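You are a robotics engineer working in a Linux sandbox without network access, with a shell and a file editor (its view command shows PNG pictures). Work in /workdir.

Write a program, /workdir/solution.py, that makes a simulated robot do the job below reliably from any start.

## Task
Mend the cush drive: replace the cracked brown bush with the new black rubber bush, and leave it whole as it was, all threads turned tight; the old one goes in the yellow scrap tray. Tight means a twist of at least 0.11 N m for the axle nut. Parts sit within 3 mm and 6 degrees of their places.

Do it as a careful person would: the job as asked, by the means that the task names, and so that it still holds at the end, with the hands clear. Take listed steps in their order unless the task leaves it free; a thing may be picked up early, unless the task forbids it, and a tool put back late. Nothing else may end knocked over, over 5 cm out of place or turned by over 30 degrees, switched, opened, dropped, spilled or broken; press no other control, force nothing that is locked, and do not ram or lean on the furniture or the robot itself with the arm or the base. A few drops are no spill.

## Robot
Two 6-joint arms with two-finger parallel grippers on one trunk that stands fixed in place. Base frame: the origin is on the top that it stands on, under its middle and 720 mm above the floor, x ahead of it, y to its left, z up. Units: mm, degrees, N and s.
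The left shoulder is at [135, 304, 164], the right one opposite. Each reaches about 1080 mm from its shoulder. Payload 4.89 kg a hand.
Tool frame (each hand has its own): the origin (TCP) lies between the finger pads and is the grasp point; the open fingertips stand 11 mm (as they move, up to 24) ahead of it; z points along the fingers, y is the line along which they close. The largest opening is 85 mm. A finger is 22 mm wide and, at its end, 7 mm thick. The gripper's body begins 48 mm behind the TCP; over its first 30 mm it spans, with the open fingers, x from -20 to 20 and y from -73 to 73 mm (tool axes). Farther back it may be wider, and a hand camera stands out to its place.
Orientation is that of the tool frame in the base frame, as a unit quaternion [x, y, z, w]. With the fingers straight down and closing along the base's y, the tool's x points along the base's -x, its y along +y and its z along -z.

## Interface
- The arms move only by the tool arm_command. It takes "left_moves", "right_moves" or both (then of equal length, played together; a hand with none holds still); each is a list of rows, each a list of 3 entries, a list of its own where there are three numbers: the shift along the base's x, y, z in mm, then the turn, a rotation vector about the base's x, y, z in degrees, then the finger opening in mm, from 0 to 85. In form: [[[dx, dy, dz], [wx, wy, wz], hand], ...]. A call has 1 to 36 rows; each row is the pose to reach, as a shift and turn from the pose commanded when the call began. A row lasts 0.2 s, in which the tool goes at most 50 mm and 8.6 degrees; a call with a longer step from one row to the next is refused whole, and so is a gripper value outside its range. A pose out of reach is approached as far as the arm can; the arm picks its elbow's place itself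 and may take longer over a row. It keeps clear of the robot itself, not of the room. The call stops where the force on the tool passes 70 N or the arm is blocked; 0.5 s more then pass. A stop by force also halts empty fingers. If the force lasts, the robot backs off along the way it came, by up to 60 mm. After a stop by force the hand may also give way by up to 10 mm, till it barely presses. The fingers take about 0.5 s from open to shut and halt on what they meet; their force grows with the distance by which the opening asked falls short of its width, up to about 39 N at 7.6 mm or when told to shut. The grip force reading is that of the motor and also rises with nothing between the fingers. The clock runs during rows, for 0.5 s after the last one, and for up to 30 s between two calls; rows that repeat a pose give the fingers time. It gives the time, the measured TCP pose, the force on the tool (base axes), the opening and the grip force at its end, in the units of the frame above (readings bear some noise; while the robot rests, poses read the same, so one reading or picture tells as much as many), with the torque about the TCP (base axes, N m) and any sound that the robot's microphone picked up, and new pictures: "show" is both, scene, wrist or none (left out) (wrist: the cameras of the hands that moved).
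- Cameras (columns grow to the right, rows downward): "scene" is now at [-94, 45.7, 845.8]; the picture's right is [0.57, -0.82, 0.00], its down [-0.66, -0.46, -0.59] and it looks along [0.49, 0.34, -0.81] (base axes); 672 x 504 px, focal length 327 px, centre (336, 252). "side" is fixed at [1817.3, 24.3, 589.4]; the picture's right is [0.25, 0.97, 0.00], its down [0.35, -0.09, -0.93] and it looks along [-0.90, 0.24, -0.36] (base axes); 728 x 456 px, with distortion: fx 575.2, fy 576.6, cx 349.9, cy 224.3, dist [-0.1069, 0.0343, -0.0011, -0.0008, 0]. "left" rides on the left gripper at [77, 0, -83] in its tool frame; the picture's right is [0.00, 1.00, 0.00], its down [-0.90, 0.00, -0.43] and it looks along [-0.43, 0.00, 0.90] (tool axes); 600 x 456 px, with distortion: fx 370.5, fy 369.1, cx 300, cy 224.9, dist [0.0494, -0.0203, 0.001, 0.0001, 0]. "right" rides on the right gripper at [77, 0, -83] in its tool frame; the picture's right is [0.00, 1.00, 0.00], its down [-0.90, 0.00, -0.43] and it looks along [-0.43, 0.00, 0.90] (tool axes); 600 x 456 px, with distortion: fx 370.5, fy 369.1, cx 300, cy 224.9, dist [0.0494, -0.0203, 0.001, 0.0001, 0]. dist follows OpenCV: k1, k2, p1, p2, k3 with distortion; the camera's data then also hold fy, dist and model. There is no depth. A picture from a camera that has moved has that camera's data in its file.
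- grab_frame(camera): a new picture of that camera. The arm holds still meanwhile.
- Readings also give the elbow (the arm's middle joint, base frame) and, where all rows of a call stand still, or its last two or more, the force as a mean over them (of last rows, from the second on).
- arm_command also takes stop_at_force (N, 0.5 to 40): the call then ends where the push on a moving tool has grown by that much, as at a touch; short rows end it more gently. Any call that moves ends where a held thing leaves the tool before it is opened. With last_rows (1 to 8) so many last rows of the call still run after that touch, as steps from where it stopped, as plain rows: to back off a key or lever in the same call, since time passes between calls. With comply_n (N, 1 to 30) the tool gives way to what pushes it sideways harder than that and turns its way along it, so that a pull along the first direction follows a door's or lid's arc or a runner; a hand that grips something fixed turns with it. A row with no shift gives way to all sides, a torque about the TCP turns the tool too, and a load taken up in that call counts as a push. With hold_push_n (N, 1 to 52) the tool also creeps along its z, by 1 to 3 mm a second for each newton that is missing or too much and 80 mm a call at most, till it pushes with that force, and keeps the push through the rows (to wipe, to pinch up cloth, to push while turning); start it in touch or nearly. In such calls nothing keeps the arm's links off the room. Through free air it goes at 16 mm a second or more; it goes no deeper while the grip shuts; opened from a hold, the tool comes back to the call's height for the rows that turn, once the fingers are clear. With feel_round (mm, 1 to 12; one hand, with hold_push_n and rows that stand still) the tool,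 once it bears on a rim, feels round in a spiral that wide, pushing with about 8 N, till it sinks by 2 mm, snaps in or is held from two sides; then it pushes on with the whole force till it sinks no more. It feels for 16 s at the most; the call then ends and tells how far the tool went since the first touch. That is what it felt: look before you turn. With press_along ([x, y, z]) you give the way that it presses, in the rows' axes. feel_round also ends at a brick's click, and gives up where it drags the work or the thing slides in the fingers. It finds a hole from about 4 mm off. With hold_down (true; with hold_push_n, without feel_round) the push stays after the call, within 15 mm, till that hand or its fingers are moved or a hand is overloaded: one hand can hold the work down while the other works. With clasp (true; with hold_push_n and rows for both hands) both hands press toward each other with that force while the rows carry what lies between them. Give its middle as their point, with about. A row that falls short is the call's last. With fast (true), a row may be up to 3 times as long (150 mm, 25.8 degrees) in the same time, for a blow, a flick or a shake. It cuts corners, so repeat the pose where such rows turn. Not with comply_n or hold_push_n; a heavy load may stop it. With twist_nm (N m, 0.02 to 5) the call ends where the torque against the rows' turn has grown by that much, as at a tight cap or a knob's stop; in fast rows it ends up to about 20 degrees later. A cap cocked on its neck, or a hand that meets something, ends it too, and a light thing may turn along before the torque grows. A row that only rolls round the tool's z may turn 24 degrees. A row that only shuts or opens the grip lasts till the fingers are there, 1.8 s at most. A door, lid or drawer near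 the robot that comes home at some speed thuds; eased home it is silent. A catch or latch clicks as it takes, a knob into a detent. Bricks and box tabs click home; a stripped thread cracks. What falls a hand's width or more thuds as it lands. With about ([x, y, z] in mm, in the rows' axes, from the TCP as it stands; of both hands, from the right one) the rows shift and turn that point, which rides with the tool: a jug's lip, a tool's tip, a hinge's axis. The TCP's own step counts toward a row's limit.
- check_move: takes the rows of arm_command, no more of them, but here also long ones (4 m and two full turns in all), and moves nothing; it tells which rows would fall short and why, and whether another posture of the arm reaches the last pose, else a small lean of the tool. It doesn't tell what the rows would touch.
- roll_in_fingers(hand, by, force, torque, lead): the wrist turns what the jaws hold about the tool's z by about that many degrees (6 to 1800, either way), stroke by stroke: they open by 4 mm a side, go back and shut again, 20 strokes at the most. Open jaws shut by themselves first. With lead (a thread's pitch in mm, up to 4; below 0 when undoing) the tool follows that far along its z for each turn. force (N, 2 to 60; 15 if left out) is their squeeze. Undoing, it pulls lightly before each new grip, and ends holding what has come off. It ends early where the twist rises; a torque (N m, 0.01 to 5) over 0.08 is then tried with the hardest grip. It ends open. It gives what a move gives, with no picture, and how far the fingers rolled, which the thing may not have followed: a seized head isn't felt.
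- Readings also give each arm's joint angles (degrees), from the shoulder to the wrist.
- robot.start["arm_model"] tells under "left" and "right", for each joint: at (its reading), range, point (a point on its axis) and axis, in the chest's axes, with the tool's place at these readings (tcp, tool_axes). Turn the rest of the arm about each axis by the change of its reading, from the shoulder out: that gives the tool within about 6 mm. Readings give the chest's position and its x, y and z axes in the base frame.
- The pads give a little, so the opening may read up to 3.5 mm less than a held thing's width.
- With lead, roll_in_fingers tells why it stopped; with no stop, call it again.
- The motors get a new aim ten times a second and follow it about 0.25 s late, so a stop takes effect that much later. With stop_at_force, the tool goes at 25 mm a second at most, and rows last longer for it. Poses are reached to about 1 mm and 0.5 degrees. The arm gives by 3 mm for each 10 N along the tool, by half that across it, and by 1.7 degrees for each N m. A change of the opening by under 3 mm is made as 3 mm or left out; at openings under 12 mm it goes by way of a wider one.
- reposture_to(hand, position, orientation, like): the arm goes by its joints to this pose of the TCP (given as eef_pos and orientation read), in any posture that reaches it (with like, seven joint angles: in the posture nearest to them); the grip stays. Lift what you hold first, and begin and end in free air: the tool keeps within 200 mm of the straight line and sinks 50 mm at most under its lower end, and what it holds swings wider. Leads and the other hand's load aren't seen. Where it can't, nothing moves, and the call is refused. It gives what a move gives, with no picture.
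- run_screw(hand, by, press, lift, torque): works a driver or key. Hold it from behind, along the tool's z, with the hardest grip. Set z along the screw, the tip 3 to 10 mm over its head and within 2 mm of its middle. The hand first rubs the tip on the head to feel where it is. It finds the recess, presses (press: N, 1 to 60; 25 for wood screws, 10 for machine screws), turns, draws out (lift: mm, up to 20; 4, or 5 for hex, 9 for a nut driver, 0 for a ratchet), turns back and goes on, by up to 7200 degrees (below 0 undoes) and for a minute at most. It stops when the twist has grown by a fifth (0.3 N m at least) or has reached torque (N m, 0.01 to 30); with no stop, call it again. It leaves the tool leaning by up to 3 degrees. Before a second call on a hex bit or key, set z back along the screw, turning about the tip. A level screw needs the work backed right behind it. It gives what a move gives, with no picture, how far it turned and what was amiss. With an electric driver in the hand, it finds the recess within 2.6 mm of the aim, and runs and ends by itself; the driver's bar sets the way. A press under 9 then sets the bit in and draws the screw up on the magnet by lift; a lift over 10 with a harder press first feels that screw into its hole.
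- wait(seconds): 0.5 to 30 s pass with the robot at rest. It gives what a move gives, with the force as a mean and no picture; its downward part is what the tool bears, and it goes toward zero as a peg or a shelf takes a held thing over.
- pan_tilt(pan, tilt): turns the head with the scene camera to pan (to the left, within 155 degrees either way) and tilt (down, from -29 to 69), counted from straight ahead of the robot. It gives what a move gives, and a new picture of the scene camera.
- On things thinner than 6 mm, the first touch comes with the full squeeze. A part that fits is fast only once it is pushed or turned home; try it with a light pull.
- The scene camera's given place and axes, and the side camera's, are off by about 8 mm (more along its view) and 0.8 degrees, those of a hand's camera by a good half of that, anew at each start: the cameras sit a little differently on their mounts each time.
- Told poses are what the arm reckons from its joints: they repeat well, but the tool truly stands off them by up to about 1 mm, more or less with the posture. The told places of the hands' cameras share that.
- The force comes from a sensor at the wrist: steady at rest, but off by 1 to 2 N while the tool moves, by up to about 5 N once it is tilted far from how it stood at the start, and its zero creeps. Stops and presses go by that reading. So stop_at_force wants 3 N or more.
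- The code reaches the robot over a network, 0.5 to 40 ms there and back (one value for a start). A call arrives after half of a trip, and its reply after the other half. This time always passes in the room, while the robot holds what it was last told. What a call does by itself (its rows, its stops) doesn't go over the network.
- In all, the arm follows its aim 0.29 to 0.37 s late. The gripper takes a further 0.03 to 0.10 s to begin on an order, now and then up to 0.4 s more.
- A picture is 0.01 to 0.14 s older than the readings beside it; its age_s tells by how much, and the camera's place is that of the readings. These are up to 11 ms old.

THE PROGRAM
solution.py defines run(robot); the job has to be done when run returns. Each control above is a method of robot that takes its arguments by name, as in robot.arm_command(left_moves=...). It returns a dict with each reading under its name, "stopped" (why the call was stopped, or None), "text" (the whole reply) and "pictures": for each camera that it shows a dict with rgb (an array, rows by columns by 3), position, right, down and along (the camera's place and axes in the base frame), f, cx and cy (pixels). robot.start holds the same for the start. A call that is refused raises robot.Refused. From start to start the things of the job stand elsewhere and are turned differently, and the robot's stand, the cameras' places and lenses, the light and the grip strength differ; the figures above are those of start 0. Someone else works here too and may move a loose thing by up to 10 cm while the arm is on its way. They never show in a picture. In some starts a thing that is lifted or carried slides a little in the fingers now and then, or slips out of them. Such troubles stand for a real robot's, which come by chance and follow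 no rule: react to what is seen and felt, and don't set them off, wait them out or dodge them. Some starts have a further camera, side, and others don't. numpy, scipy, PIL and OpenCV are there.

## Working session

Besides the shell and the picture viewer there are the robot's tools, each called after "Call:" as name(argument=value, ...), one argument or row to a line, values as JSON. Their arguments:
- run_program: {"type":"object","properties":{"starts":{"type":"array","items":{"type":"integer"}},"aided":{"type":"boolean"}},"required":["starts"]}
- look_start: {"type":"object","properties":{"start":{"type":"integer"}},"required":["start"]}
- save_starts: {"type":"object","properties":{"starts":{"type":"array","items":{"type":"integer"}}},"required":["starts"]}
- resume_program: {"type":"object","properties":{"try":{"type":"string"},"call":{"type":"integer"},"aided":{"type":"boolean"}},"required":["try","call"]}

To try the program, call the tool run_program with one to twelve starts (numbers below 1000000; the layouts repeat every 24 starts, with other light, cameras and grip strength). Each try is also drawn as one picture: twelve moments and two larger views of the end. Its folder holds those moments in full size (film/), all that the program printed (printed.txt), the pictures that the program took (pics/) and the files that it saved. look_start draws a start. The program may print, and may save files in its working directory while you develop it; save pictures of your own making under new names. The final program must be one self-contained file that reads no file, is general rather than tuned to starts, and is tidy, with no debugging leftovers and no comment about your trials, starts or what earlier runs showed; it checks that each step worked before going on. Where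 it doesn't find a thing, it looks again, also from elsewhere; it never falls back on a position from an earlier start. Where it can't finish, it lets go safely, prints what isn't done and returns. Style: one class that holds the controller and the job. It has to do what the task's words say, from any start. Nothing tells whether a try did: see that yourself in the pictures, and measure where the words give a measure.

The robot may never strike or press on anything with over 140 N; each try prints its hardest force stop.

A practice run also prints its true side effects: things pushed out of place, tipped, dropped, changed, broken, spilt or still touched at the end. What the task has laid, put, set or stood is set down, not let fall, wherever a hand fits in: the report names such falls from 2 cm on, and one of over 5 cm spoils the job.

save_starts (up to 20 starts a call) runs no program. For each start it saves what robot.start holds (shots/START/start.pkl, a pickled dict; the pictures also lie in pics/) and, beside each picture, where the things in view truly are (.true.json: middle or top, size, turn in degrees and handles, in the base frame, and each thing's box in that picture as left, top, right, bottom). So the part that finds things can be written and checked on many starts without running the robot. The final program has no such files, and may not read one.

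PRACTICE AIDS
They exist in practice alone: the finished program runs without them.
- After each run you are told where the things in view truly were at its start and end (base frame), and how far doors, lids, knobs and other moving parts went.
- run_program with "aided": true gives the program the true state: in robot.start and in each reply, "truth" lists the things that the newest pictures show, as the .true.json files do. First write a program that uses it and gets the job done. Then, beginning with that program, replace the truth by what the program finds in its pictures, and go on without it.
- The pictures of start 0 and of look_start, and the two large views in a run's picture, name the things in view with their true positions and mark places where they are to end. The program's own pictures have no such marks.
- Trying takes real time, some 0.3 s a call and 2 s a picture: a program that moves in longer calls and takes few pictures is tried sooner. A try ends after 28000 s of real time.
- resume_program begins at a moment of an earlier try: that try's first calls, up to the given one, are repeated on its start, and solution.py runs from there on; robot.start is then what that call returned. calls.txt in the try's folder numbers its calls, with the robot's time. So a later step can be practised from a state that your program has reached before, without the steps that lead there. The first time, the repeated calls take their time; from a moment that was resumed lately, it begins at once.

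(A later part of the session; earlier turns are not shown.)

```bash
cd /workdir; python3 -c "
import pickle,json,glob
for i in range(24):
    s=pickle.load(open(f'shots/{i}/start.pkl','rb'))
    T={}
    for f in glob.glob(f'shots/{i}/pics/*.true.json'):
        d=json.load(open(f))
        for t in (d if isinstance(d,list) else d.get('things',d)):
            T[t['name']]=t
    print(i,list(s['pictures']),s['left_eef_pos'],s['right_eef_pos'],s.get('head pan, tilt'), s['chest position'])
    for n,t in T.items(): print('    ',{k:v for k,v in t.items() if k!='box'})
"
```

```text
0 ['scene', 'right', 'left', 'side'] [384.1, 468.8, 349.4] [474.5, -21.0, 296.7] [34.7, 53.7] [0.0, -0.0, 163.9]
     {'name': 'sprocket carrier', 'centre': [700.0, 375.0, 59.0], 'size': [150.0, 150.0, 36.0], 'yaw': 0.0, 'tilt': 0, 'foot_top_z': [41.0, 77.0]}
     {'name': 'wheel spacer', 'centre': [700.0, 375.0, 83.0], 'size': [23.0, 23.0, 12.0], 'yaw': 0.0, 'tilt': 0, 'foot_top_z': [77.0, 89.0]}
     {'name': 'thick axle washer', 'centre': [700.0, 375.0, 93.0], 'size': [32.0, 32.0, 7.0], 'yaw': 0.0, 'tilt': 0, 'foot_top_z': [89.0, 96.0]}
     {'name': 'black rubber bush', 'centre': [795.0, 260.0, 12.0], 'size': [26.0, 26.0, 24.0], 'yaw': 150.0, 'tilt': 0, 'foot_top_z': [0.0, 24.0]}
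     {'name': 'axle nut', 'centre': [700.0, 375.0, 102.0], 'size': [24.0, 24.0, 12.0], 'yaw': 0.0, 'tilt': 0, 'foot_top_z': [96.0, 108.0]}
     {'name': 'cracked brown bush', 'centre': [728.0, 347.0, 44.0], 'size': [26.0, 26.0, 24.0], 'yaw': 0.0, 'tilt': 0, 'foot_top_z': [32.0, 56.0]}
     {'name': 'scrap', 'top': [920.0, 375.0, 4.0], 'size': [124.0, 94.0], 'yaw': 0.0}
1 ['scene', 'right', 'left', 'side'] [422.1, 515.9, 315.8] [473.9, -17.9, 388.8] [2.3, 35.1] [-0.1, -0.0, 164.2]
     {'name': 'sprocket carrier', 'centre': [700.0, 375.0, 59.0], 'size': [150.0, 150.0, 36.0], 'yaw': 0.0, 'tilt': 0, 'foot_top_z': [41.0, 77.0]}
     {'name': 'wheel spacer', 'centre': [700.0, 375.0, 83.0], 'size': [23.0, 23.0, 12.0], 'yaw': 0.0, 'tilt': 0, 'foot_top_z': [77.0, 89.0]}
     {'name': 'thick axle washer', 'centre': [700.0, 375.0, 93.0], 'size': [32.0, 32.0, 7.0], 'yaw': 0.0, 'tilt': 0, 'foot_top_z': [89.0, 96.0]}
     {'name': 'black rubber bush', 'centre': [735.0, 250.0, 12.0], 'size': [26.0, 26.0, 24.0], 'yaw': -64.0, 'tilt': 0, 'foot_top_z': [0.0, 24.0]}
     {'name': 'axle nut', 'centre': [700.0, 375.0, 102.0], 'size': [24.0, 24.0, 12.0], 'yaw': 0.0, 'tilt': 0, 'foot_top_z': [96.0, 108.0]}
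     {'name': 'cracked brown bush', 'centre': [728.0, 347.0, 44.0], 'size': [26.0, 26.0, 24.0], 'yaw': 0.0, 'tilt': 0, 'foot_top_z': [32.0, 56.0]}
     {'name': 'scrap', 'top': [920.0, 375.0, 4.0], 'size': [124.0, 94.0], 'yaw': 0.0}
     {'name': 'leaflet', 'centre': [750.0, 671.0, 133.0], 'size': [420.0, 193.0, 265.0], 'yaw': 13.0, 'tilt': 0, 'foot_top_z': [0.0, 265.0]}
2 ['scene', 'right', 'left', 'side'] [513.2, 603.8, 315.5] [560.3, 26.0, 311.5] [26.7, 38.9] [-0.1, -0.1, 164.1]
     {'name': 'sprocket carrier', 'centre': [700.0, 375.0, 59.0], 'size': [150.0, 150.0, 36.0], 'yaw': 0.0, 'tilt': 0, 'foot_top_z': [41.0, 77.0]}
     {'name': 'wheel spacer', 'centre': [700.0, 375.0, 83.0], 'size': [23.0, 23.0, 12.0], 'yaw': 0.0, 'tilt': 0, 'foot_top_z': [77.0, 89.0]}
     {'name': 'thick axle washer', 'centre': [700.0, 375.0, 93.0], 'size': [32.0, 32.0, 7.0], 'yaw': 0.0, 'tilt': 0, 'foot_top_z': [89.0, 96.0]}
     {'name': 'black rubber bush', 'centre': [556.0, 406.0, 12.0], 'size': [26.0, 26.0, 24.0], 'yaw': 130.0, 'tilt': 0, 'foot_top_z': [0.0, 24.0]}
     {'name': 'axle nut', 'centre': [700.0, 375.0, 102.0], 'size': [24.0, 24.0, 12.0], 'yaw': 0.0, 'tilt': 0, 'foot_top_z': [96.0, 108.0]}
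     {'name': 'scrap', 'top': [920.0, 375.0, 4.0], 'size': [124.0, 94.0], 'yaw': 0.0}
     {'name': 'leaflet', 'centre': [693.0, 691.0, 133.0], 'size': [420.0, 193.0, 265.0], 'yaw': 3.0, 'tilt': 0, 'foot_top_z': [0.0, 265.0]}
3 ['scene', 'right', 'left', 'side'] [356.4, 521.9, 379.3] [380.8, 75.3, 392.6] [25.2, 46.2] [-0.0, 0.2, 164.2]
     {'name': 'sprocket carrier', 'centre': [700.0, 375.0, 59.0], 'size': [150.0, 150.0, 36.0], 'yaw': 0.0, 'tilt': 0, 'foot_top_z': [41.0, 77.0]}
     {'name': 'wheel spacer', 'centre': [700.0, 375.0, 83.0], 'size': [23.0, 23.0, 12.0], 'yaw': 0.0, 'tilt': 0, 'foot_top_z': [77.0, 89.0]}
     {'name': 'thick axle washer', 'centre': [700.0, 375.0, 93.0], 'size': [32.0, 32.0, 7.0], 'yaw': 0.0, 'tilt': 0, 'foot_top_z': [89.0, 96.0]}
     {'name': 'black rubber bush', 'centre': [428.0, 442.0, 12.0], 'size': [26.0, 26.0, 24.0], 'yaw': 89.0, 'tilt': 0, 'foot_top_z': [0.0, 24.0]}
     {'name': 'axle nut', 'centre': [700.0, 375.0, 102.0], 'size': [24.0, 24.0, 12.0], 'yaw': 0.0, 'tilt': 0, 'foot_top_z': [96.0, 108.0]}
     {'name': 'cracked brown bush', 'centre': [728.0, 347.0, 44.0], 'size': [26.0, 26.0, 24.0], 'yaw': 0.0, 'tilt': 0, 'foot_top_z': [32.0, 56.0]}
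     {'name': 'scrap', 'top': [920.0, 375.0, 4.0], 'size': [124.0, 94.0], 'yaw': 0.0}
     {'name': 'leaflet', 'centre': [619.0, 618.0, 133.0], 'size': [420.0, 193.0, 265.0], 'yaw': 6.0, 'tilt': 0, 'foot_top_z': [0.0, 265.0]}
4 ['scene', 'right', 'left', 'side'] [434.1, 603.5, 347.2] [465.7, 91.1, 301.0] [22.1, 44.5] [-0.0, 0.1, 164.0]
     {'name': 'sprocket carrier', 'centre': [700.0, 425.0, 59.0], 'size': [150.0, 150.0, 36.0], 'yaw': 0.0, 'tilt': 0, 'foot_top_z': [41.0, 77.0]}
     {'name': 'wheel spacer', 'centre': [700.0, 425.0, 83.0], 'size': [23.0, 23.0, 12.0], 'yaw': 0.0, 'tilt': 0, 'foot_top_z': [77.0, 89.0]}
     {'name': 'thick axle washer', 'centre': [700.0, 425.0, 93.0], 'size': [32.0, 32.0, 7.0], 'yaw': 0.0, 'tilt': 0, 'foot_top_z': [89.0, 96.0]}
     {'name': 'black rubber bush', 'centre': [585.0, 341.0, 12.0], 'size': [26.0, 26.0, 24.0], 'yaw': -88.0, 'tilt': 0, 'foot_top_z': [0.0, 24.0]}
     {'name': 'axle nut', 'centre': [700.0, 425.0, 102.0], 'size': [24.0, 24.0, 12.0], 'yaw': 0.0, 'tilt': 0, 'foot_top_z': [96.0, 108.0]}
     {'name': 'cracked brown bush', 'centre': [728.0, 397.0, 44.0], 'size': [26.0, 26.0, 24.0], 'yaw': 0.0, 'tilt': 0, 'foot_top_z': [32.0, 56.0]}
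     {'name': 'scrap', 'top': [920.0, 425.0, 4.0], 'size': [124.0, 94.0], 'yaw': 0.0}
     {'name': 'leaflet', 'centre': [572.0, 753.0, 133.0], 'size': [420.0, 193.0, 265.0], 'yaw': 5.0, 'tilt': 0, 'foot_top_z': [0.0, 265.0]}
5 ['scene', 'right', 'left', 'side'] [436.9, 532.9, 296.7] [474.1, -0.3, 389.5] [20.9, 44.3] [0.1, -0.1, 164.0]
     {'name': 'sprocket carrier', 'centre': [700.0, 375.0, 59.0], 'size': [150.0, 150.0, 36.0], 'yaw': 0.0, 'tilt': 0, 'foot_top_z': [41.0, 77.0]}
     {'name': 'wheel spacer', 'centre': [700.0, 375.0, 83.0], 'size': [23.0, 23.0, 12.0], 'yaw': 0.0, 'tilt': 0, 'foot_top_z': [77.0, 89.0]}
     {'name': 'thick axle washer', 'centre': [700.0, 375.0, 93.0], 'size': [32.0, 32.0, 7.0], 'yaw': 0.0, 'tilt': 0, 'foot_top_z': [89.0, 96.0]}
     {'name': 'black rubber bush', 'centre': [520.0, 324.0, 12.0], 'size': [26.0, 26.0, 24.0], 'yaw': 134.0, 'tilt': 0, 'foot_top_z': [0.0, 24.0]}
     {'name': 'axle nut', 'centre': [700.0, 375.0, 102.0], 'size': [24.0, 24.0, 12.0], 'yaw': 0.0, 'tilt': 0, 'foot_top_z': [96.0, 108.0]}
     {'name': 'cracked brown bush', 'centre': [728.0, 347.0, 44.0], 'size': [26.0, 26.0, 24.0], 'yaw': 0.0, 'tilt': 0, 'foot_top_z': [32.0, 56.0]}
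     {'name': 'scrap', 'top': [920.0, 375.0, 4.0], 'size': [124.0, 94.0], 'yaw': 0.0}
     {'name': 'leaflet', 'centre': [738.0, 689.0, 133.0], 'size': [420.0, 193.0, 265.0], 'yaw': -16.0, 'tilt': 0, 'foot_top_z': [0.0, 265.0]}
6 ['scene', 'right', 'left', 'side'] [437.1, 544.9, 399.3] [388.5, -3.9, 375.5] [6.4, 30.7] [-0.1, -0.0, 164.0]
     {'name': 'sprocket carrier', 'centre': [700.0, 375.0, 59.0], 'size': [150.0, 150.0, 36.0], 'yaw': 0.0, 'tilt': 0, 'foot_top_z': [41.0, 77.0]}
     {'name': 'wheel spacer', 'centre': [700.0, 375.0, 83.0], 'size': [23.0, 23.0, 12.0], 'yaw': 0.0, 'tilt': 0, 'foot_top_z': [77.0, 89.0]}
     {'name': 'thick axle washer', 'centre': [700.0, 375.0, 93.0], 'size': [32.0, 32.0, 7.0], 'yaw': 0.0, 'tilt': 0, 'foot_top_z': [89.0, 96.0]}
     {'name': 'black rubber bush', 'centre': [707.0, 261.0, 12.0], 'size': [26.0, 26.0, 24.0], 'yaw': -71.0, 'tilt': 0, 'foot_top_z': [0.0, 24.0]}
     {'name': 'axle nut', 'centre': [700.0, 375.0, 102.0], 'size': [24.0, 24.0, 12.0], 'yaw': 0.0, 'tilt': 0, 'foot_top_z': [96.0, 108.0]}
     {'name': 'scrap', 'top': [920.0, 375.0, 4.0], 'size': [124.0, 94.0], 'yaw': 0.0}
7 ['scene', 'right', 'left', 'side'] [429.5, 538.6, 324.9] [385.6, 47.2, 357.9] [21.1, 47.0] [-0.1, -0.0, 164.1]
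     {'name': 'sprocket carrier', 'centre': [700.0, 375.0, 59.0], 'size': [150.0, 150.0, 36.0], 'yaw': 0.0, 'tilt': 0, 'foot_top_z': [41.0, 77.0]}
     {'name': 'wheel spacer', 'centre': [700.0, 375.0, 83.0], 'size': [23.0, 23.0, 12.0], 'yaw': 0.0, 'tilt': 0, 'foot_top_z': [77.0, 89.0]}
     {'name': 'thick axle washer', 'centre': [700.0, 375.0, 93.0], 'size': [32.0, 32.0, 7.0], 'yaw': 0.0, 'tilt': 0, 'foot_top_z': [89.0, 96.0]}
     {'name': 'black rubber bush', 'centre': [435.0, 372.0, 12.0], 'size': [26.0, 26.0, 24.0], 'yaw': -116.0, 'tilt': 0, 'foot_top_z': [0.0, 24.0]}
     {'name': 'axle nut', 'centre': [700.0, 375.0, 102.0], 'size': [24.0, 24.0, 12.0], 'yaw': 0.0, 'tilt': 0, 'foot_top_z': [96.0, 108.0]}
     {'name': 'cracked brown bush', 'centre': [728.0, 347.0, 44.0], 'size': [26.0, 26.0, 24.0], 'yaw': 0.0, 'tilt': 0, 'foot_top_z': [32.0, 56.0]}
     {'name': 'scrap', 'top': [920.0, 375.0, 4.0], 'size': [124.0, 94.0], 'yaw': 0.0}
     {'name': 'leaflet', 'centre': [741.0, 645.0, 133.0], 'size': [420.0, 193.0, 265.0], 'yaw': -5.0, 'tilt': 0, 'foot_top_z': [0.0, 265.0]}
8 ['scene', 'right', 'left', 'side'] [463.4, 637.1, 316.3] [558.5, 51.6, 310.4] [44.2, 39.4] [0.0, -0.1, 164.0]
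     {'name': 'sprocket carrier', 'centre': [700.0, 375.0, 59.0], 'size': [150.0, 150.0, 36.0], 'yaw': 0.0, 'tilt': 0, 'foot_top_z': [41.0, 77.0]}
     {'name': 'wheel spacer', 'centre': [700.0, 375.0, 83.0], 'size': [23.0, 23.0, 12.0], 'yaw': 0.0, 'tilt': 0, 'foot_top_z': [77.0, 89.0]}
     {'name': 'thick axle washer', 'centre': [700.0, 375.0, 93.0], 'size': [32.0, 32.0, 7.0], 'yaw': 0.0, 'tilt': 0, 'foot_top_z': [89.0, 96.0]}
     {'name': 'black rubber bush', 'centre': [498.0, 267.0, 12.0], 'size': [26.0, 26.0, 24.0], 'yaw': 7.0, 'tilt': 0, 'foot_top_z': [0.0, 24.0]}
     {'name': 'axle nut', 'centre': [700.0, 375.0, 102.0], 'size': [24.0, 24.0, 12.0], 'yaw': 0.0, 'tilt': 0, 'foot_top_z': [96.0, 108.0]}
     {'name': 'scrap', 'top': [920.0, 375.0, 4.0], 'size': [124.0, 94.0], 'yaw': 0.0}
     {'name': 'leaflet', 'centre': [701.0, 586.0, 133.0], 'size': [420.0, 193.0, 265.0], 'yaw': -1.0, 'tilt': 0, 'foot_top_z': [0.0, 265.0]}
9 ['scene', 'right', 'left', 'side'] [547.5, 532.5, 305.3] [388.5, -4.6, 368.2] [34.8, 39.6] [0.1, 0.1, 164.0]
     {'name': 'sprocket carrier', 'centre': [700.0, 375.0, 59.0], 'size': [150.0, 150.0, 36.0], 'yaw': 0.0, 'tilt': 0, 'foot_top_z': [41.0, 77.0]}
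     {'name': 'wheel spacer', 'centre': [700.0, 375.0, 83.0], 'size': [23.0, 23.0, 12.0], 'yaw': 0.0, 'tilt': 0, 'foot_top_z': [77.0, 89.0]}
     {'name': 'thick axle washer', 'centre': [700.0, 375.0, 93.0], 'size': [32.0, 32.0, 7.0], 'yaw': 0.0, 'tilt': 0, 'foot_top_z': [89.0, 96.0]}
     {'name': 'black rubber bush', 'centre': [624.0, 281.0, 12.0], 'size': [26.0, 26.0, 24.0], 'yaw': -120.0, 'tilt': 0, 'foot_top_z': [0.0, 24.0]}
     {'name': 'axle nut', 'centre': [700.0, 375.0, 102.0], 'size': [24.0, 24.0, 12.0], 'yaw': 0.0, 'tilt': 0, 'foot_top_z': [96.0, 108.0]}
     {'name': 'cracked brown bush', 'centre': [728.0, 347.0, 44.0], 'size': [26.0, 26.0, 24.0], 'yaw': 0.0, 'tilt': 0, 'foot_top_z': [32.0, 56.0]}
     {'name': 'scrap', 'top': [920.0, 375.0, 4.0], 'size': [124.0, 94.0], 'yaw': 0.0}
     {'name': 'leaflet', 'centre': [761.0, 660.0, 133.0], 'size': [420.0, 193.0, 265.0], 'yaw': 12.0, 'tilt': 0, 'foot_top_z': [0.0, 265.0]}
10 ['scene', 'right', 'left', 'side'] [438.5, 540.7, 377.1] [559.9, 39.7, 310.3] [26.8, 36.5] [0.1, 0.1, 164.1]
     {'name': 'sprocket carrier', 'centre': [700.0, 375.0, 59.0], 'size': [150.0, 150.0, 36.0], 'yaw': 0.0, 'tilt': 0, 'foot_top_z': [41.0, 77.0]}
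     {'name': 'wheel spacer', 'centre': [700.0, 375.0, 83.0], 'size': [23.0, 23.0, 12.0], 'yaw': 0.0, 'tilt': 0, 'foot_top_z': [77.0, 89.0]}
     {'name': 'thick axle washer', 'centre': [700.0, 375.0, 93.0], 'size': [32.0, 32.0, 7.0], 'yaw': 0.0, 'tilt': 0, 'foot_top_z': [89.0, 96.0]}
     {'name': 'black rubber bush', 'centre': [481.0, 336.0, 12.0], 'size': [26.0, 26.0, 24.0], 'yaw': -45.0, 'tilt': 0, 'foot_top_z': [0.0, 24.0]}
     {'name': 'axle nut', 'centre': [700.0, 375.0, 102.0], 'size': [24.0, 24.0, 12.0], 'yaw': 0.0, 'tilt': 0, 'foot_top_z': [96.0, 108.0]}
     {'name': 'cracked brown bush', 'centre': [728.0, 347.0, 44.0], 'size': [26.0, 26.0, 24.0], 'yaw': 0.0, 'tilt': 0, 'foot_top_z': [32.0, 56.0]}
     {'name': 'scrap', 'top': [920.0, 375.0, 4.0], 'size': [124.0, 94.0], 'yaw': 0.0}
     {'name': 'leaflet', 'centre': [678.0, 663.0, 133.0], 'size': [420.0, 193.0, 265.0], 'yaw': 7.0, 'tilt': 0, 'foot_top_z': [0.0, 265.0]}
11 ['scene', 'right', 'left', 'side'] [397.1, 557.1, 332.5] [385.7, 46.4, 328.6] [38.9, 35.9] [-0.0, -0.2, 163.8]
     {'name': 'sprocket carrier', 'centre': [700.0, 375.0, 59.0], 'size': [150.0, 150.0, 36.0], 'yaw': 0.0, 'tilt': 0, 'foot_top_z': [41.0, 77.0]}
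     {'name': 'wheel spacer', 'centre': [700.0, 375.0, 83.0], 'size': [23.0, 23.0, 12.0], 'yaw': 0.0, 'tilt': 0, 'foot_top_z': [77.0, 89.0]}
     {'name': 'thick axle washer', 'centre': [700.0, 375.0, 93.0], 'size': [32.0, 32.0, 7.0], 'yaw': 0.0, 'tilt': 0, 'foot_top_z': [89.0, 96.0]}
     {'name': 'black rubber bush', 'centre': [513.0, 382.0, 12.0], 'size': [26.0, 26.0, 24.0], 'yaw': 97.0, 'tilt': 0, 'foot_top_z': [0.0, 24.0]}
     {'name': 'axle nut', 'centre': [700.0, 375.0, 102.0], 'size': [24.0, 24.0, 12.0], 'yaw': 0.0, 'tilt': 0, 'foot_top_z': [96.0, 108.0]}
     {'name': 'cracked brown bush', 'centre': [728.0, 347.0, 44.0], 'size': [26.0, 26.0, 24.0], 'yaw': 0.0, 'tilt': 0, 'foot_top_z': [32.0, 56.0]}
     {'name': 'scrap', 'top': [920.0, 375.0, 4.0], 'size': [124.0, 94.0], 'yaw': 0.0}
12 ['scene', 'right', 'left', 'side'] [355.8, 477.5, 318.3] [473.9, 31.2, 299.5] [27.1, 49.6] [0.2, -0.1, 163.9]
     {'name': 'sprocket carrier', 'centre': [700.0, 375.0, 59.0], 'size': [150.0, 150.0, 36.0], 'yaw': 0.0, 'tilt': 0, 'foot_top_z': [41.0, 77.0]}
     {'name': 'wheel spacer', 'centre': [700.0, 375.0, 83.0], 'size': [23.0, 23.0, 12.0], 'yaw': 0.0, 'tilt': 0, 'foot_top_z': [77.0, 89.0]}
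     {'name': 'thick axle washer', 'centre': [700.0, 375.0, 93.0], 'size': [32.0, 32.0, 7.0], 'yaw': 0.0, 'tilt': 0, 'foot_top_z': [89.0, 96.0]}
     {'name': 'black rubber bush', 'centre': [388.0, 364.0, 12.0], 'size': [26.0, 26.0, 24.0], 'yaw': 117.0, 'tilt': 0, 'foot_top_z': [0.0, 24.0]}
     {'name': 'axle nut', 'centre': [700.0, 375.0, 102.0], 'size': [24.0, 24.0, 12.0], 'yaw': 0.0, 'tilt': 0, 'foot_top_z': [96.0, 108.0]}
     {'name': 'cracked brown bush', 'centre': [728.0, 347.0, 44.0], 'size': [26.0, 26.0, 24.0], 'yaw': 0.0, 'tilt': 0, 'foot_top_z': [32.0, 56.0]}
     {'name': 'scrap', 'top': [920.0, 375.0, 4.0], 'size': [124.0, 94.0], 'yaw': 0.0}
13 ['scene', 'right', 'left', 'side'] [465.5, 549.8, 320.7] [385.3, 49.5, 339.5] [18.2, 44.5] [-0.1, 0.0, 163.9]
     {'name': 'sprocket carrier', 'centre': [700.0, 375.0, 59.0], 'size': [150.0, 150.0, 36.0], 'yaw': 0.0, 'tilt': 0, 'foot_top_z': [41.0, 77.0]}
     {'name': 'wheel spacer', 'centre': [700.0, 375.0, 83.0], 'size': [23.0, 23.0, 12.0], 'yaw': 0.0, 'tilt': 0, 'foot_top_z': [77.0, 89.0]}
     {'name': 'thick axle washer', 'centre': [700.0, 375.0, 93.0], 'size': [32.0, 32.0, 7.0], 'yaw': 0.0, 'tilt': 0, 'foot_top_z': [89.0, 96.0]}
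     {'name': 'black rubber bush', 'centre': [565.0, 337.0, 12.0], 'size': [26.0, 26.0, 24.0], 'yaw': 72.0, 'tilt': 0, 'foot_top_z': [0.0, 24.0]}
     {'name': 'axle nut', 'centre': [700.0, 375.0, 102.0], 'size': [24.0, 24.0, 12.0], 'yaw': 0.0, 'tilt': 0, 'foot_top_z': [96.0, 108.0]}
     {'name': 'scrap', 'top': [920.0, 375.0, 4.0], 'size': [124.0, 94.0], 'yaw': 0.0}
     {'name': 'leaflet', 'centre': [638.0, 700.0, 133.0], 'size': [420.0, 193.0, 265.0], 'yaw': -3.0, 'tilt': 0, 'foot_top_z': [0.0, 265.0]}
14 ['scene', 'right', 'left', 'side'] [501.6, 547.1, 359.9] [559.3, 39.3, 310.5] [18.3, 43.9] [0.1, 0.0, 163.8]
     {'name': 'sprocket carrier', 'centre': [700.0, 375.0, 59.0], 'size': [150.0, 150.0, 36.0], 'yaw': 0.0, 'tilt': 0, 'foot_top_z': [41.0, 77.0]}
     {'name': 'wheel spacer', 'centre': [700.0, 375.0, 83.0], 'size': [23.0, 23.0, 12.0], 'yaw': 0.0, 'tilt': 0, 'foot_top_z': [77.0, 89.0]}
     {'name': 'thick axle washer', 'centre': [700.0, 375.0, 93.0], 'size': [32.0, 32.0, 7.0], 'yaw': 0.0, 'tilt': 0, 'foot_top_z': [89.0, 96.0]}
     {'name': 'black rubber bush', 'centre': [794.0, 382.0, 12.0], 'size': [26.0, 26.0, 24.0], 'yaw': -128.0, 'tilt': 0, 'foot_top_z': [0.0, 24.0]}
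     {'name': 'axle nut', 'centre': [700.0, 375.0, 102.0], 'size': [24.0, 24.0, 12.0], 'yaw': 0.0, 'tilt': 0, 'foot_top_z': [96.0, 108.0]}
     {'name': 'cracked brown bush', 'centre': [728.0, 347.0, 44.0], 'size': [26.0, 26.0, 24.0], 'yaw': 0.0, 'tilt': 0, 'foot_top_z': [32.0, 56.0]}
     {'name': 'scrap', 'top': [920.0, 375.0, 4.0], 'size': [124.0, 94.0], 'yaw': 0.0}
     {'name': 'leaflet', 'centre': [578.0, 688.0, 133.0], 'size': [420.0, 193.0, 265.0], 'yaw': 4.0, 'tilt': 0, 'foot_top_z': [0.0, 265.0]}
15 ['scene', 'right', 'left', 'side'] [402.5, 507.0, 347.4] [474.4, -15.1, 386.1] [18.9, 42.6] [0.1, -0.2, 164.0]
     {'name': 'sprocket carrier', 'centre': [700.0, 375.0, 59.0], 'size': [150.0, 150.0, 36.0], 'yaw': 0.0, 'tilt': 0, 'foot_top_z': [41.0, 77.0]}
     {'name': 'wheel spacer', 'centre': [700.0, 375.0, 83.0], 'size': [23.0, 23.0, 12.0], 'yaw': 0.0, 'tilt': 0, 'foot_top_z': [77.0, 89.0]}
     {'name': 'thick axle washer', 'centre': [700.0, 375.0, 93.0], 'size': [32.0, 32.0, 7.0], 'yaw': 0.0, 'tilt': 0, 'foot_top_z': [89.0, 96.0]}
     {'name': 'black rubber bush', 'centre': [658.0, 276.0, 12.0], 'size': [26.0, 26.0, 24.0], 'yaw': 20.0, 'tilt': 0, 'foot_top_z': [0.0, 24.0]}
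     {'name': 'axle nut', 'centre': [700.0, 375.0, 102.0], 'size': [24.0, 24.0, 12.0], 'yaw': 0.0, 'tilt': 0, 'foot_top_z': [96.0, 108.0]}
     {'name': 'cracked brown bush', 'centre': [728.0, 347.0, 44.0], 'size': [26.0, 26.0, 24.0], 'yaw': 0.0, 'tilt': 0, 'foot_top_z': [32.0, 56.0]}
     {'name': 'scrap', 'top': [920.0, 375.0, 4.0], 'size': [124.0, 94.0], 'yaw': 0.0}
     {'name': 'leaflet', 'centre': [602.0, 646.0, 133.0], 'size': [420.0, 193.0, 265.0], 'yaw': -4.0, 'tilt': 0, 'foot_top_z': [0.0, 265.0]}
16 ['scene', 'right', 'left', 'side'] [553.2, 582.0, 383.6] [474.2, -19.1, 298.5] [35.7, 52.8] [0.1, -0.0, 163.9]
     {'name': 'sprocket carrier', 'centre': [700.0, 375.0, 59.0], 'size': [150.0, 150.0, 36.0], 'yaw': 0.0, 'tilt': 0, 'foot_top_z': [41.0, 77.0]}
     {'name': 'wheel spacer', 'centre': [700.0, 375.0, 83.0], 'size': [23.0, 23.0, 12.0], 'yaw': 0.0, 'tilt': 0, 'foot_top_z': [77.0, 89.0]}
     {'name': 'thick axle washer', 'centre': [700.0, 375.0, 93.0], 'size': [32.0, 32.0, 7.0], 'yaw': 0.0, 'tilt': 0, 'foot_top_z': [89.0, 96.0]}
     {'name': 'black rubber bush', 'centre': [691.0, 244.0, 12.0], 'size': [26.0, 26.0, 24.0], 'yaw': -28.0, 'tilt': 0, 'foot_top_z': [0.0, 24.0]}
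     {'name': 'axle nut', 'centre': [700.0, 375.0, 102.0], 'size': [24.0, 24.0, 12.0], 'yaw': 0.0, 'tilt': 0, 'foot_top_z': [96.0, 108.0]}
     {'name': 'cracked brown bush', 'centre': [728.0, 347.0, 44.0], 'size': [26.0, 26.0, 24.0], 'yaw': 0.0, 'tilt': 0, 'foot_top_z': [32.0, 56.0]}
     {'name': 'scrap', 'top': [920.0, 375.0, 4.0], 'size': [124.0, 94.0], 'yaw': 0.0}
     {'name': 'leaflet', 'centre': [617.0, 664.0, 133.0], 'size': [420.0, 193.0, 265.0], 'yaw': 9.0, 'tilt': 0, 'foot_top_z': [0.0, 265.0]}
17 ['scene', 'right', 'left', 'side'] [407.9, 511.1, 315.1] [467.2, 86.0, 357.5] [23.7, 44.3] [-0.2, 0.0, 163.9]
     {'name': 'sprocket carrier', 'centre': [700.0, 375.0, 59.0], 'size': [150.0, 150.0, 36.0], 'yaw': 0.0, 'tilt': 0, 'foot_top_z': [41.0, 77.0]}
     {'name': 'wheel spacer', 'centre': [700.0, 375.0, 83.0], 'size': [23.0, 23.0, 12.0], 'yaw': 0.0, 'tilt': 0, 'foot_top_z': [77.0, 89.0]}
     {'name': 'thick axle washer', 'centre': [700.0, 375.0, 93.0], 'size': [32.0, 32.0, 7.0], 'yaw': 0.0, 'tilt': 0, 'foot_top_z': [89.0, 96.0]}
     {'name': 'black rubber bush', 'centre': [486.0, 443.0, 12.0], 'size': [26.0, 26.0, 24.0], 'yaw': -47.0, 'tilt': 0, 'foot_top_z': [0.0, 24.0]}
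     {'name': 'axle nut', 'centre': [700.0, 375.0, 102.0], 'size': [24.0, 24.0, 12.0], 'yaw': 0.0, 'tilt': 0, 'foot_top_z': [96.0, 108.0]}
     {'name': 'cracked brown bush', 'centre': [728.0, 347.0, 44.0], 'size': [26.0, 26.0, 24.0], 'yaw': 0.0, 'tilt': 0, 'foot_top_z': [32.0, 56.0]}
     {'name': 'scrap', 'top': [920.0, 375.0, 4.0], 'size': [124.0, 94.0], 'yaw': 0.0}
     {'name': 'leaflet', 'centre': [636.0, 625.0, 133.0], 'size': [420.0, 193.0, 265.0], 'yaw': -13.0, 'tilt': 0, 'foot_top_z': [0.0, 265.0]}
18 ['scene', 'right', 'left', 'side'] [487.2, 536.1, 350.4] [383.8, 60.7, 363.8] [10.9, 39.2] [-0.1, 0.1, 164.0]
     {'name': 'sprocket carrier', 'centre': [700.0, 375.0, 59.0], 'size': [150.0, 150.0, 36.0], 'yaw': 0.0, 'tilt': 0, 'foot_top_z': [41.0, 77.0]}
     {'name': 'wheel spacer', 'centre': [700.0, 375.0, 83.0], 'size': [23.0, 23.0, 12.0], 'yaw': 0.0, 'tilt': 0, 'foot_top_z': [77.0, 89.0]}
     {'name': 'thick axle washer', 'centre': [700.0, 375.0, 93.0], 'size': [32.0, 32.0, 7.0], 'yaw': 0.0, 'tilt': 0, 'foot_top_z': [89.0, 96.0]}
     {'name': 'black rubber bush', 'centre': [591.0, 318.0, 12.0], 'size': [26.0, 26.0, 24.0], 'yaw': -76.0, 'tilt': 0, 'foot_top_z': [0.0, 24.0]}
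     {'name': 'axle nut', 'centre': [700.0, 375.0, 102.0], 'size': [24.0, 24.0, 12.0], 'yaw': 0.0, 'tilt': 0, 'foot_top_z': [96.0, 108.0]}
     {'name': 'scrap', 'top': [920.0, 375.0, 4.0], 'size': [124.0, 94.0], 'yaw': 0.0}
19 ['scene', 'right', 'left', 'side'] [435.7, 672.9, 382.2] [386.6, 37.2, 343.0] [40.2, 41.2] [-0.1, -0.1, 164.1]
     {'name': 'sprocket carrier', 'centre': [700.0, 375.0, 59.0], 'size': [150.0, 150.0, 36.0], 'yaw': 0.0, 'tilt': 0, 'foot_top_z': [41.0, 77.0]}
     {'name': 'wheel spacer', 'centre': [700.0, 375.0, 83.0], 'size': [23.0, 23.0, 12.0], 'yaw': 0.0, 'tilt': 0, 'foot_top_z': [77.0, 89.0]}
     {'name': 'thick axle washer', 'centre': [700.0, 375.0, 93.0], 'size': [32.0, 32.0, 7.0], 'yaw': 0.0, 'tilt': 0, 'foot_top_z': [89.0, 96.0]}
     {'name': 'black rubber bush', 'centre': [482.0, 412.0, 12.0], 'size': [26.0, 26.0, 24.0], 'yaw': -142.0, 'tilt': 0, 'foot_top_z': [0.0, 24.0]}
     {'name': 'axle nut', 'centre': [700.0, 375.0, 102.0], 'size': [24.0, 24.0, 12.0], 'yaw': 0.0, 'tilt': 0, 'foot_top_z': [96.0, 108.0]}
     {'name': 'cracked brown bush', 'centre': [728.0, 347.0, 44.0], 'size': [26.0, 26.0, 24.0], 'yaw': 0.0, 'tilt': 0, 'foot_top_z': [32.0, 56.0]}
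     {'name': 'scrap', 'top': [920.0, 375.0, 4.0], 'size': [124.0, 94.0], 'yaw': 0.0}
     {'name': 'leaflet', 'centre': [593.0, 706.0, 133.0], 'size': [420.0, 193.0, 265.0], 'yaw': 5.0, 'tilt': 0, 'foot_top_z': [0.0, 265.0]}
20 ['scene', 'right', 'left', 'side'] [416.5, 617.9, 346.4] [387.4, 25.6, 334.2] [30.9, 44.5] [-0.1, 0.0, 164.0]
     {'name': 'sprocket carrier', 'centre': [700.0, 375.0, 59.0], 'size': [150.0, 150.0, 36.0], 'yaw': 0.0, 'tilt': 0, 'foot_top_z': [41.0, 77.0]}
     {'name': 'wheel spacer', 'centre': [700.0, 375.0, 83.0], 'size': [23.0, 23.0, 12.0], 'yaw': 0.0, 'tilt': 0, 'foot_top_z': [77.0, 89.0]}
     {'name': 'thick axle washer', 'centre': [700.0, 375.0, 93.0], 'size': [32.0, 32.0, 7.0], 'yaw': 0.0, 'tilt': 0, 'foot_top_z': [89.0, 96.0]}
     {'name': 'black rubber bush', 'centre': [404.0, 422.0, 12.0], 'size': [26.0, 26.0, 24.0], 'yaw': 1.0, 'tilt': 0, 'foot_top_z': [0.0, 24.0]}
     {'name': 'axle nut', 'centre': [700.0, 375.0, 102.0], 'size': [24.0, 24.0, 12.0], 'yaw': 0.0, 'tilt': 0, 'foot_top_z': [96.0, 108.0]}
     {'name': 'scrap', 'top': [920.0, 375.0, 4.0], 'size': [124.0, 94.0], 'yaw': 0.0}
21 ['scene', 'right', 'left', 'side'] [384.1, 581.6, 379.5] [387.3, 26.5, 368.5] [22.2, 43.1] [-0.1, 0.0, 164.0]
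     {'name': 'sprocket carrier', 'centre': [700.0, 375.0, 59.0], 'size': [150.0, 150.0, 36.0], 'yaw': 0.0, 'tilt': 0, 'foot_top_z': [41.0, 77.0]}
     {'name': 'wheel spacer', 'centre': [700.0, 375.0, 83.0], 'size': [23.0, 23.0, 12.0], 'yaw': 0.0, 'tilt': 0, 'foot_top_z': [77.0, 89.0]}
     {'name': 'thick axle washer', 'centre': [700.0, 375.0, 93.0], 'size': [32.0, 32.0, 7.0], 'yaw': 0.0, 'tilt': 0, 'foot_top_z': [89.0, 96.0]}
     {'name': 'black rubber bush', 'centre': [607.0, 449.0, 12.0], 'size': [26.0, 26.0, 24.0], 'yaw': -134.0, 'tilt': 0, 'foot_top_z': [0.0, 24.0]}
     {'name': 'axle nut', 'centre': [700.0, 375.0, 102.0], 'size': [24.0, 24.0, 12.0], 'yaw': 0.0, 'tilt': 0, 'foot_top_z': [96.0, 108.0]}
     {'name': 'scrap', 'top': [920.0, 375.0, 4.0], 'size': [124.0, 94.0], 'yaw': 0.0}
     {'name': 'leaflet', 'centre': [676.0, 670.0, 133.0], 'size': [420.0, 193.0, 265.0], 'yaw': -2.0, 'tilt': 0, 'foot_top_z': [0.0, 265.0]}
22 ['scene', 'right', 'left', 'side'] [473.4, 542.4, 311.1] [471.2, 57.1, 293.1] [19.3, 44.7] [0.0, 0.0, 164.1]
     {'name': 'sprocket carrier', 'centre': [700.0, 375.0, 59.0], 'size': [150.0, 150.0, 36.0], 'yaw': 0.0, 'tilt': 0, 'foot_top_z': [41.0, 77.0]}
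     {'name': 'wheel spacer', 'centre': [700.0, 375.0, 83.0], 'size': [23.0, 23.0, 12.0], 'yaw': 0.0, 'tilt': 0, 'foot_top_z': [77.0, 89.0]}
     {'name': 'thick axle washer', 'centre': [700.0, 375.0, 93.0], 'size': [32.0, 32.0, 7.0], 'yaw': 0.0, 'tilt': 0, 'foot_top_z': [89.0, 96.0]}
     {'name': 'black rubber bush', 'centre': [592.0, 452.0, 12.0], 'size': [26.0, 26.0, 24.0], 'yaw': 21.0, 'tilt': 0, 'foot_top_z': [0.0, 24.0]}
     {'name': 'axle nut', 'centre': [700.0, 375.0, 102.0], 'size': [24.0, 24.0, 12.0], 'yaw': 0.0, 'tilt': 0, 'foot_top_z': [96.0, 108.0]}
     {'name': 'cracked brown bush', 'centre': [728.0, 347.0, 44.0], 'size': [26.0, 26.0, 24.0], 'yaw': 0.0, 'tilt': 0, 'foot_top_z': [32.0, 56.0]}
     {'name': 'scrap', 'top': [920.0, 375.0, 4.0], 'size': [124.0, 94.0], 'yaw': 0.0}
     {'name': 'leaflet', 'centre': [695.0, 677.0, 133.0], 'size': [420.0, 193.0, 265.0], 'yaw': -19.0, 'tilt': 0, 'foot_top_z': [0.0, 265.0]}
23 ['scene', 'right', 'left', 'side'] [450.6, 584.3, 307.6] [384.7, 51.5, 300.2] [9.6, 40.5] [0.2, -0.0, 163.9]
     {'name': 'sprocket carrier', 'centre': [700.0, 375.0, 59.0], 'size': [150.0, 150.0, 36.0], 'yaw': 0.0, 'tilt': 0, 'foot_top_z': [41.0, 77.0]}
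     {'name': 'wheel spacer', 'centre': [700.0, 375.0, 83.0], 'size': [23.0, 23.0, 12.0], 'yaw': 0.0, 'tilt': 0, 'foot_top_z': [77.0, 89.0]}
     {'name': 'thick axle washer', 'centre': [700.0, 375.0, 93.0], 'size': [32.0, 32.0, 7.0], 'yaw': 0.0, 'tilt': 0, 'foot_top_z': [89.0, 96.0]}
     {'name': 'black rubber bush', 'centre': [538.0, 453.0, 12.0], 'size': [26.0, 26.0, 24.0], 'yaw': 16.0, 'tilt': 0, 'foot_top_z': [0.0, 24.0]}
     {'name': 'axle nut', 'centre': [700.0, 375.0, 102.0], 'size': [24.0, 24.0, 12.0], 'yaw': 0.0, 'tilt': 0, 'foot_top_z': [96.0, 108.0]}
     {'name': 'scrap', 'top': [920.0, 375.0, 4.0], 'size': [124.0, 94.0], 'yaw': 0.0}
     {'name': 'leaflet', 'centre': [809.0, 642.0, 133.0], 'size': [420.0, 193.0, 265.0], 'yaw': -6.0, 'tilt': 0, 'foot_top_z': [0.0, 265.0]}
```

```bash
cd /workdir; mkdir -p tmp; python3 -c "
from PIL import Image
for cam in ['scene','side','left']:
  for k in range(2):
    ims=[Image.open(f'shots/{i}/pics/000_{cam}.png') for i in range(k*12,k*12+12)]
    W,H=480,360
    M=Image.new('RGB',(W*4,H*3))
    for j,im in enumerate(ims): M.paste(im.resize((W,H)),((j%4)*W,(j//4)*H))
    M.save(f'tmp/m_{cam}{k}.png')
im=Image.open('shots/0/pics/000_side.png').crop((300,130,640,380)).resize((1360,1000),Image.LANCZOS); im.save('tmp/a.png')
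"
```

```text
(no output)
```

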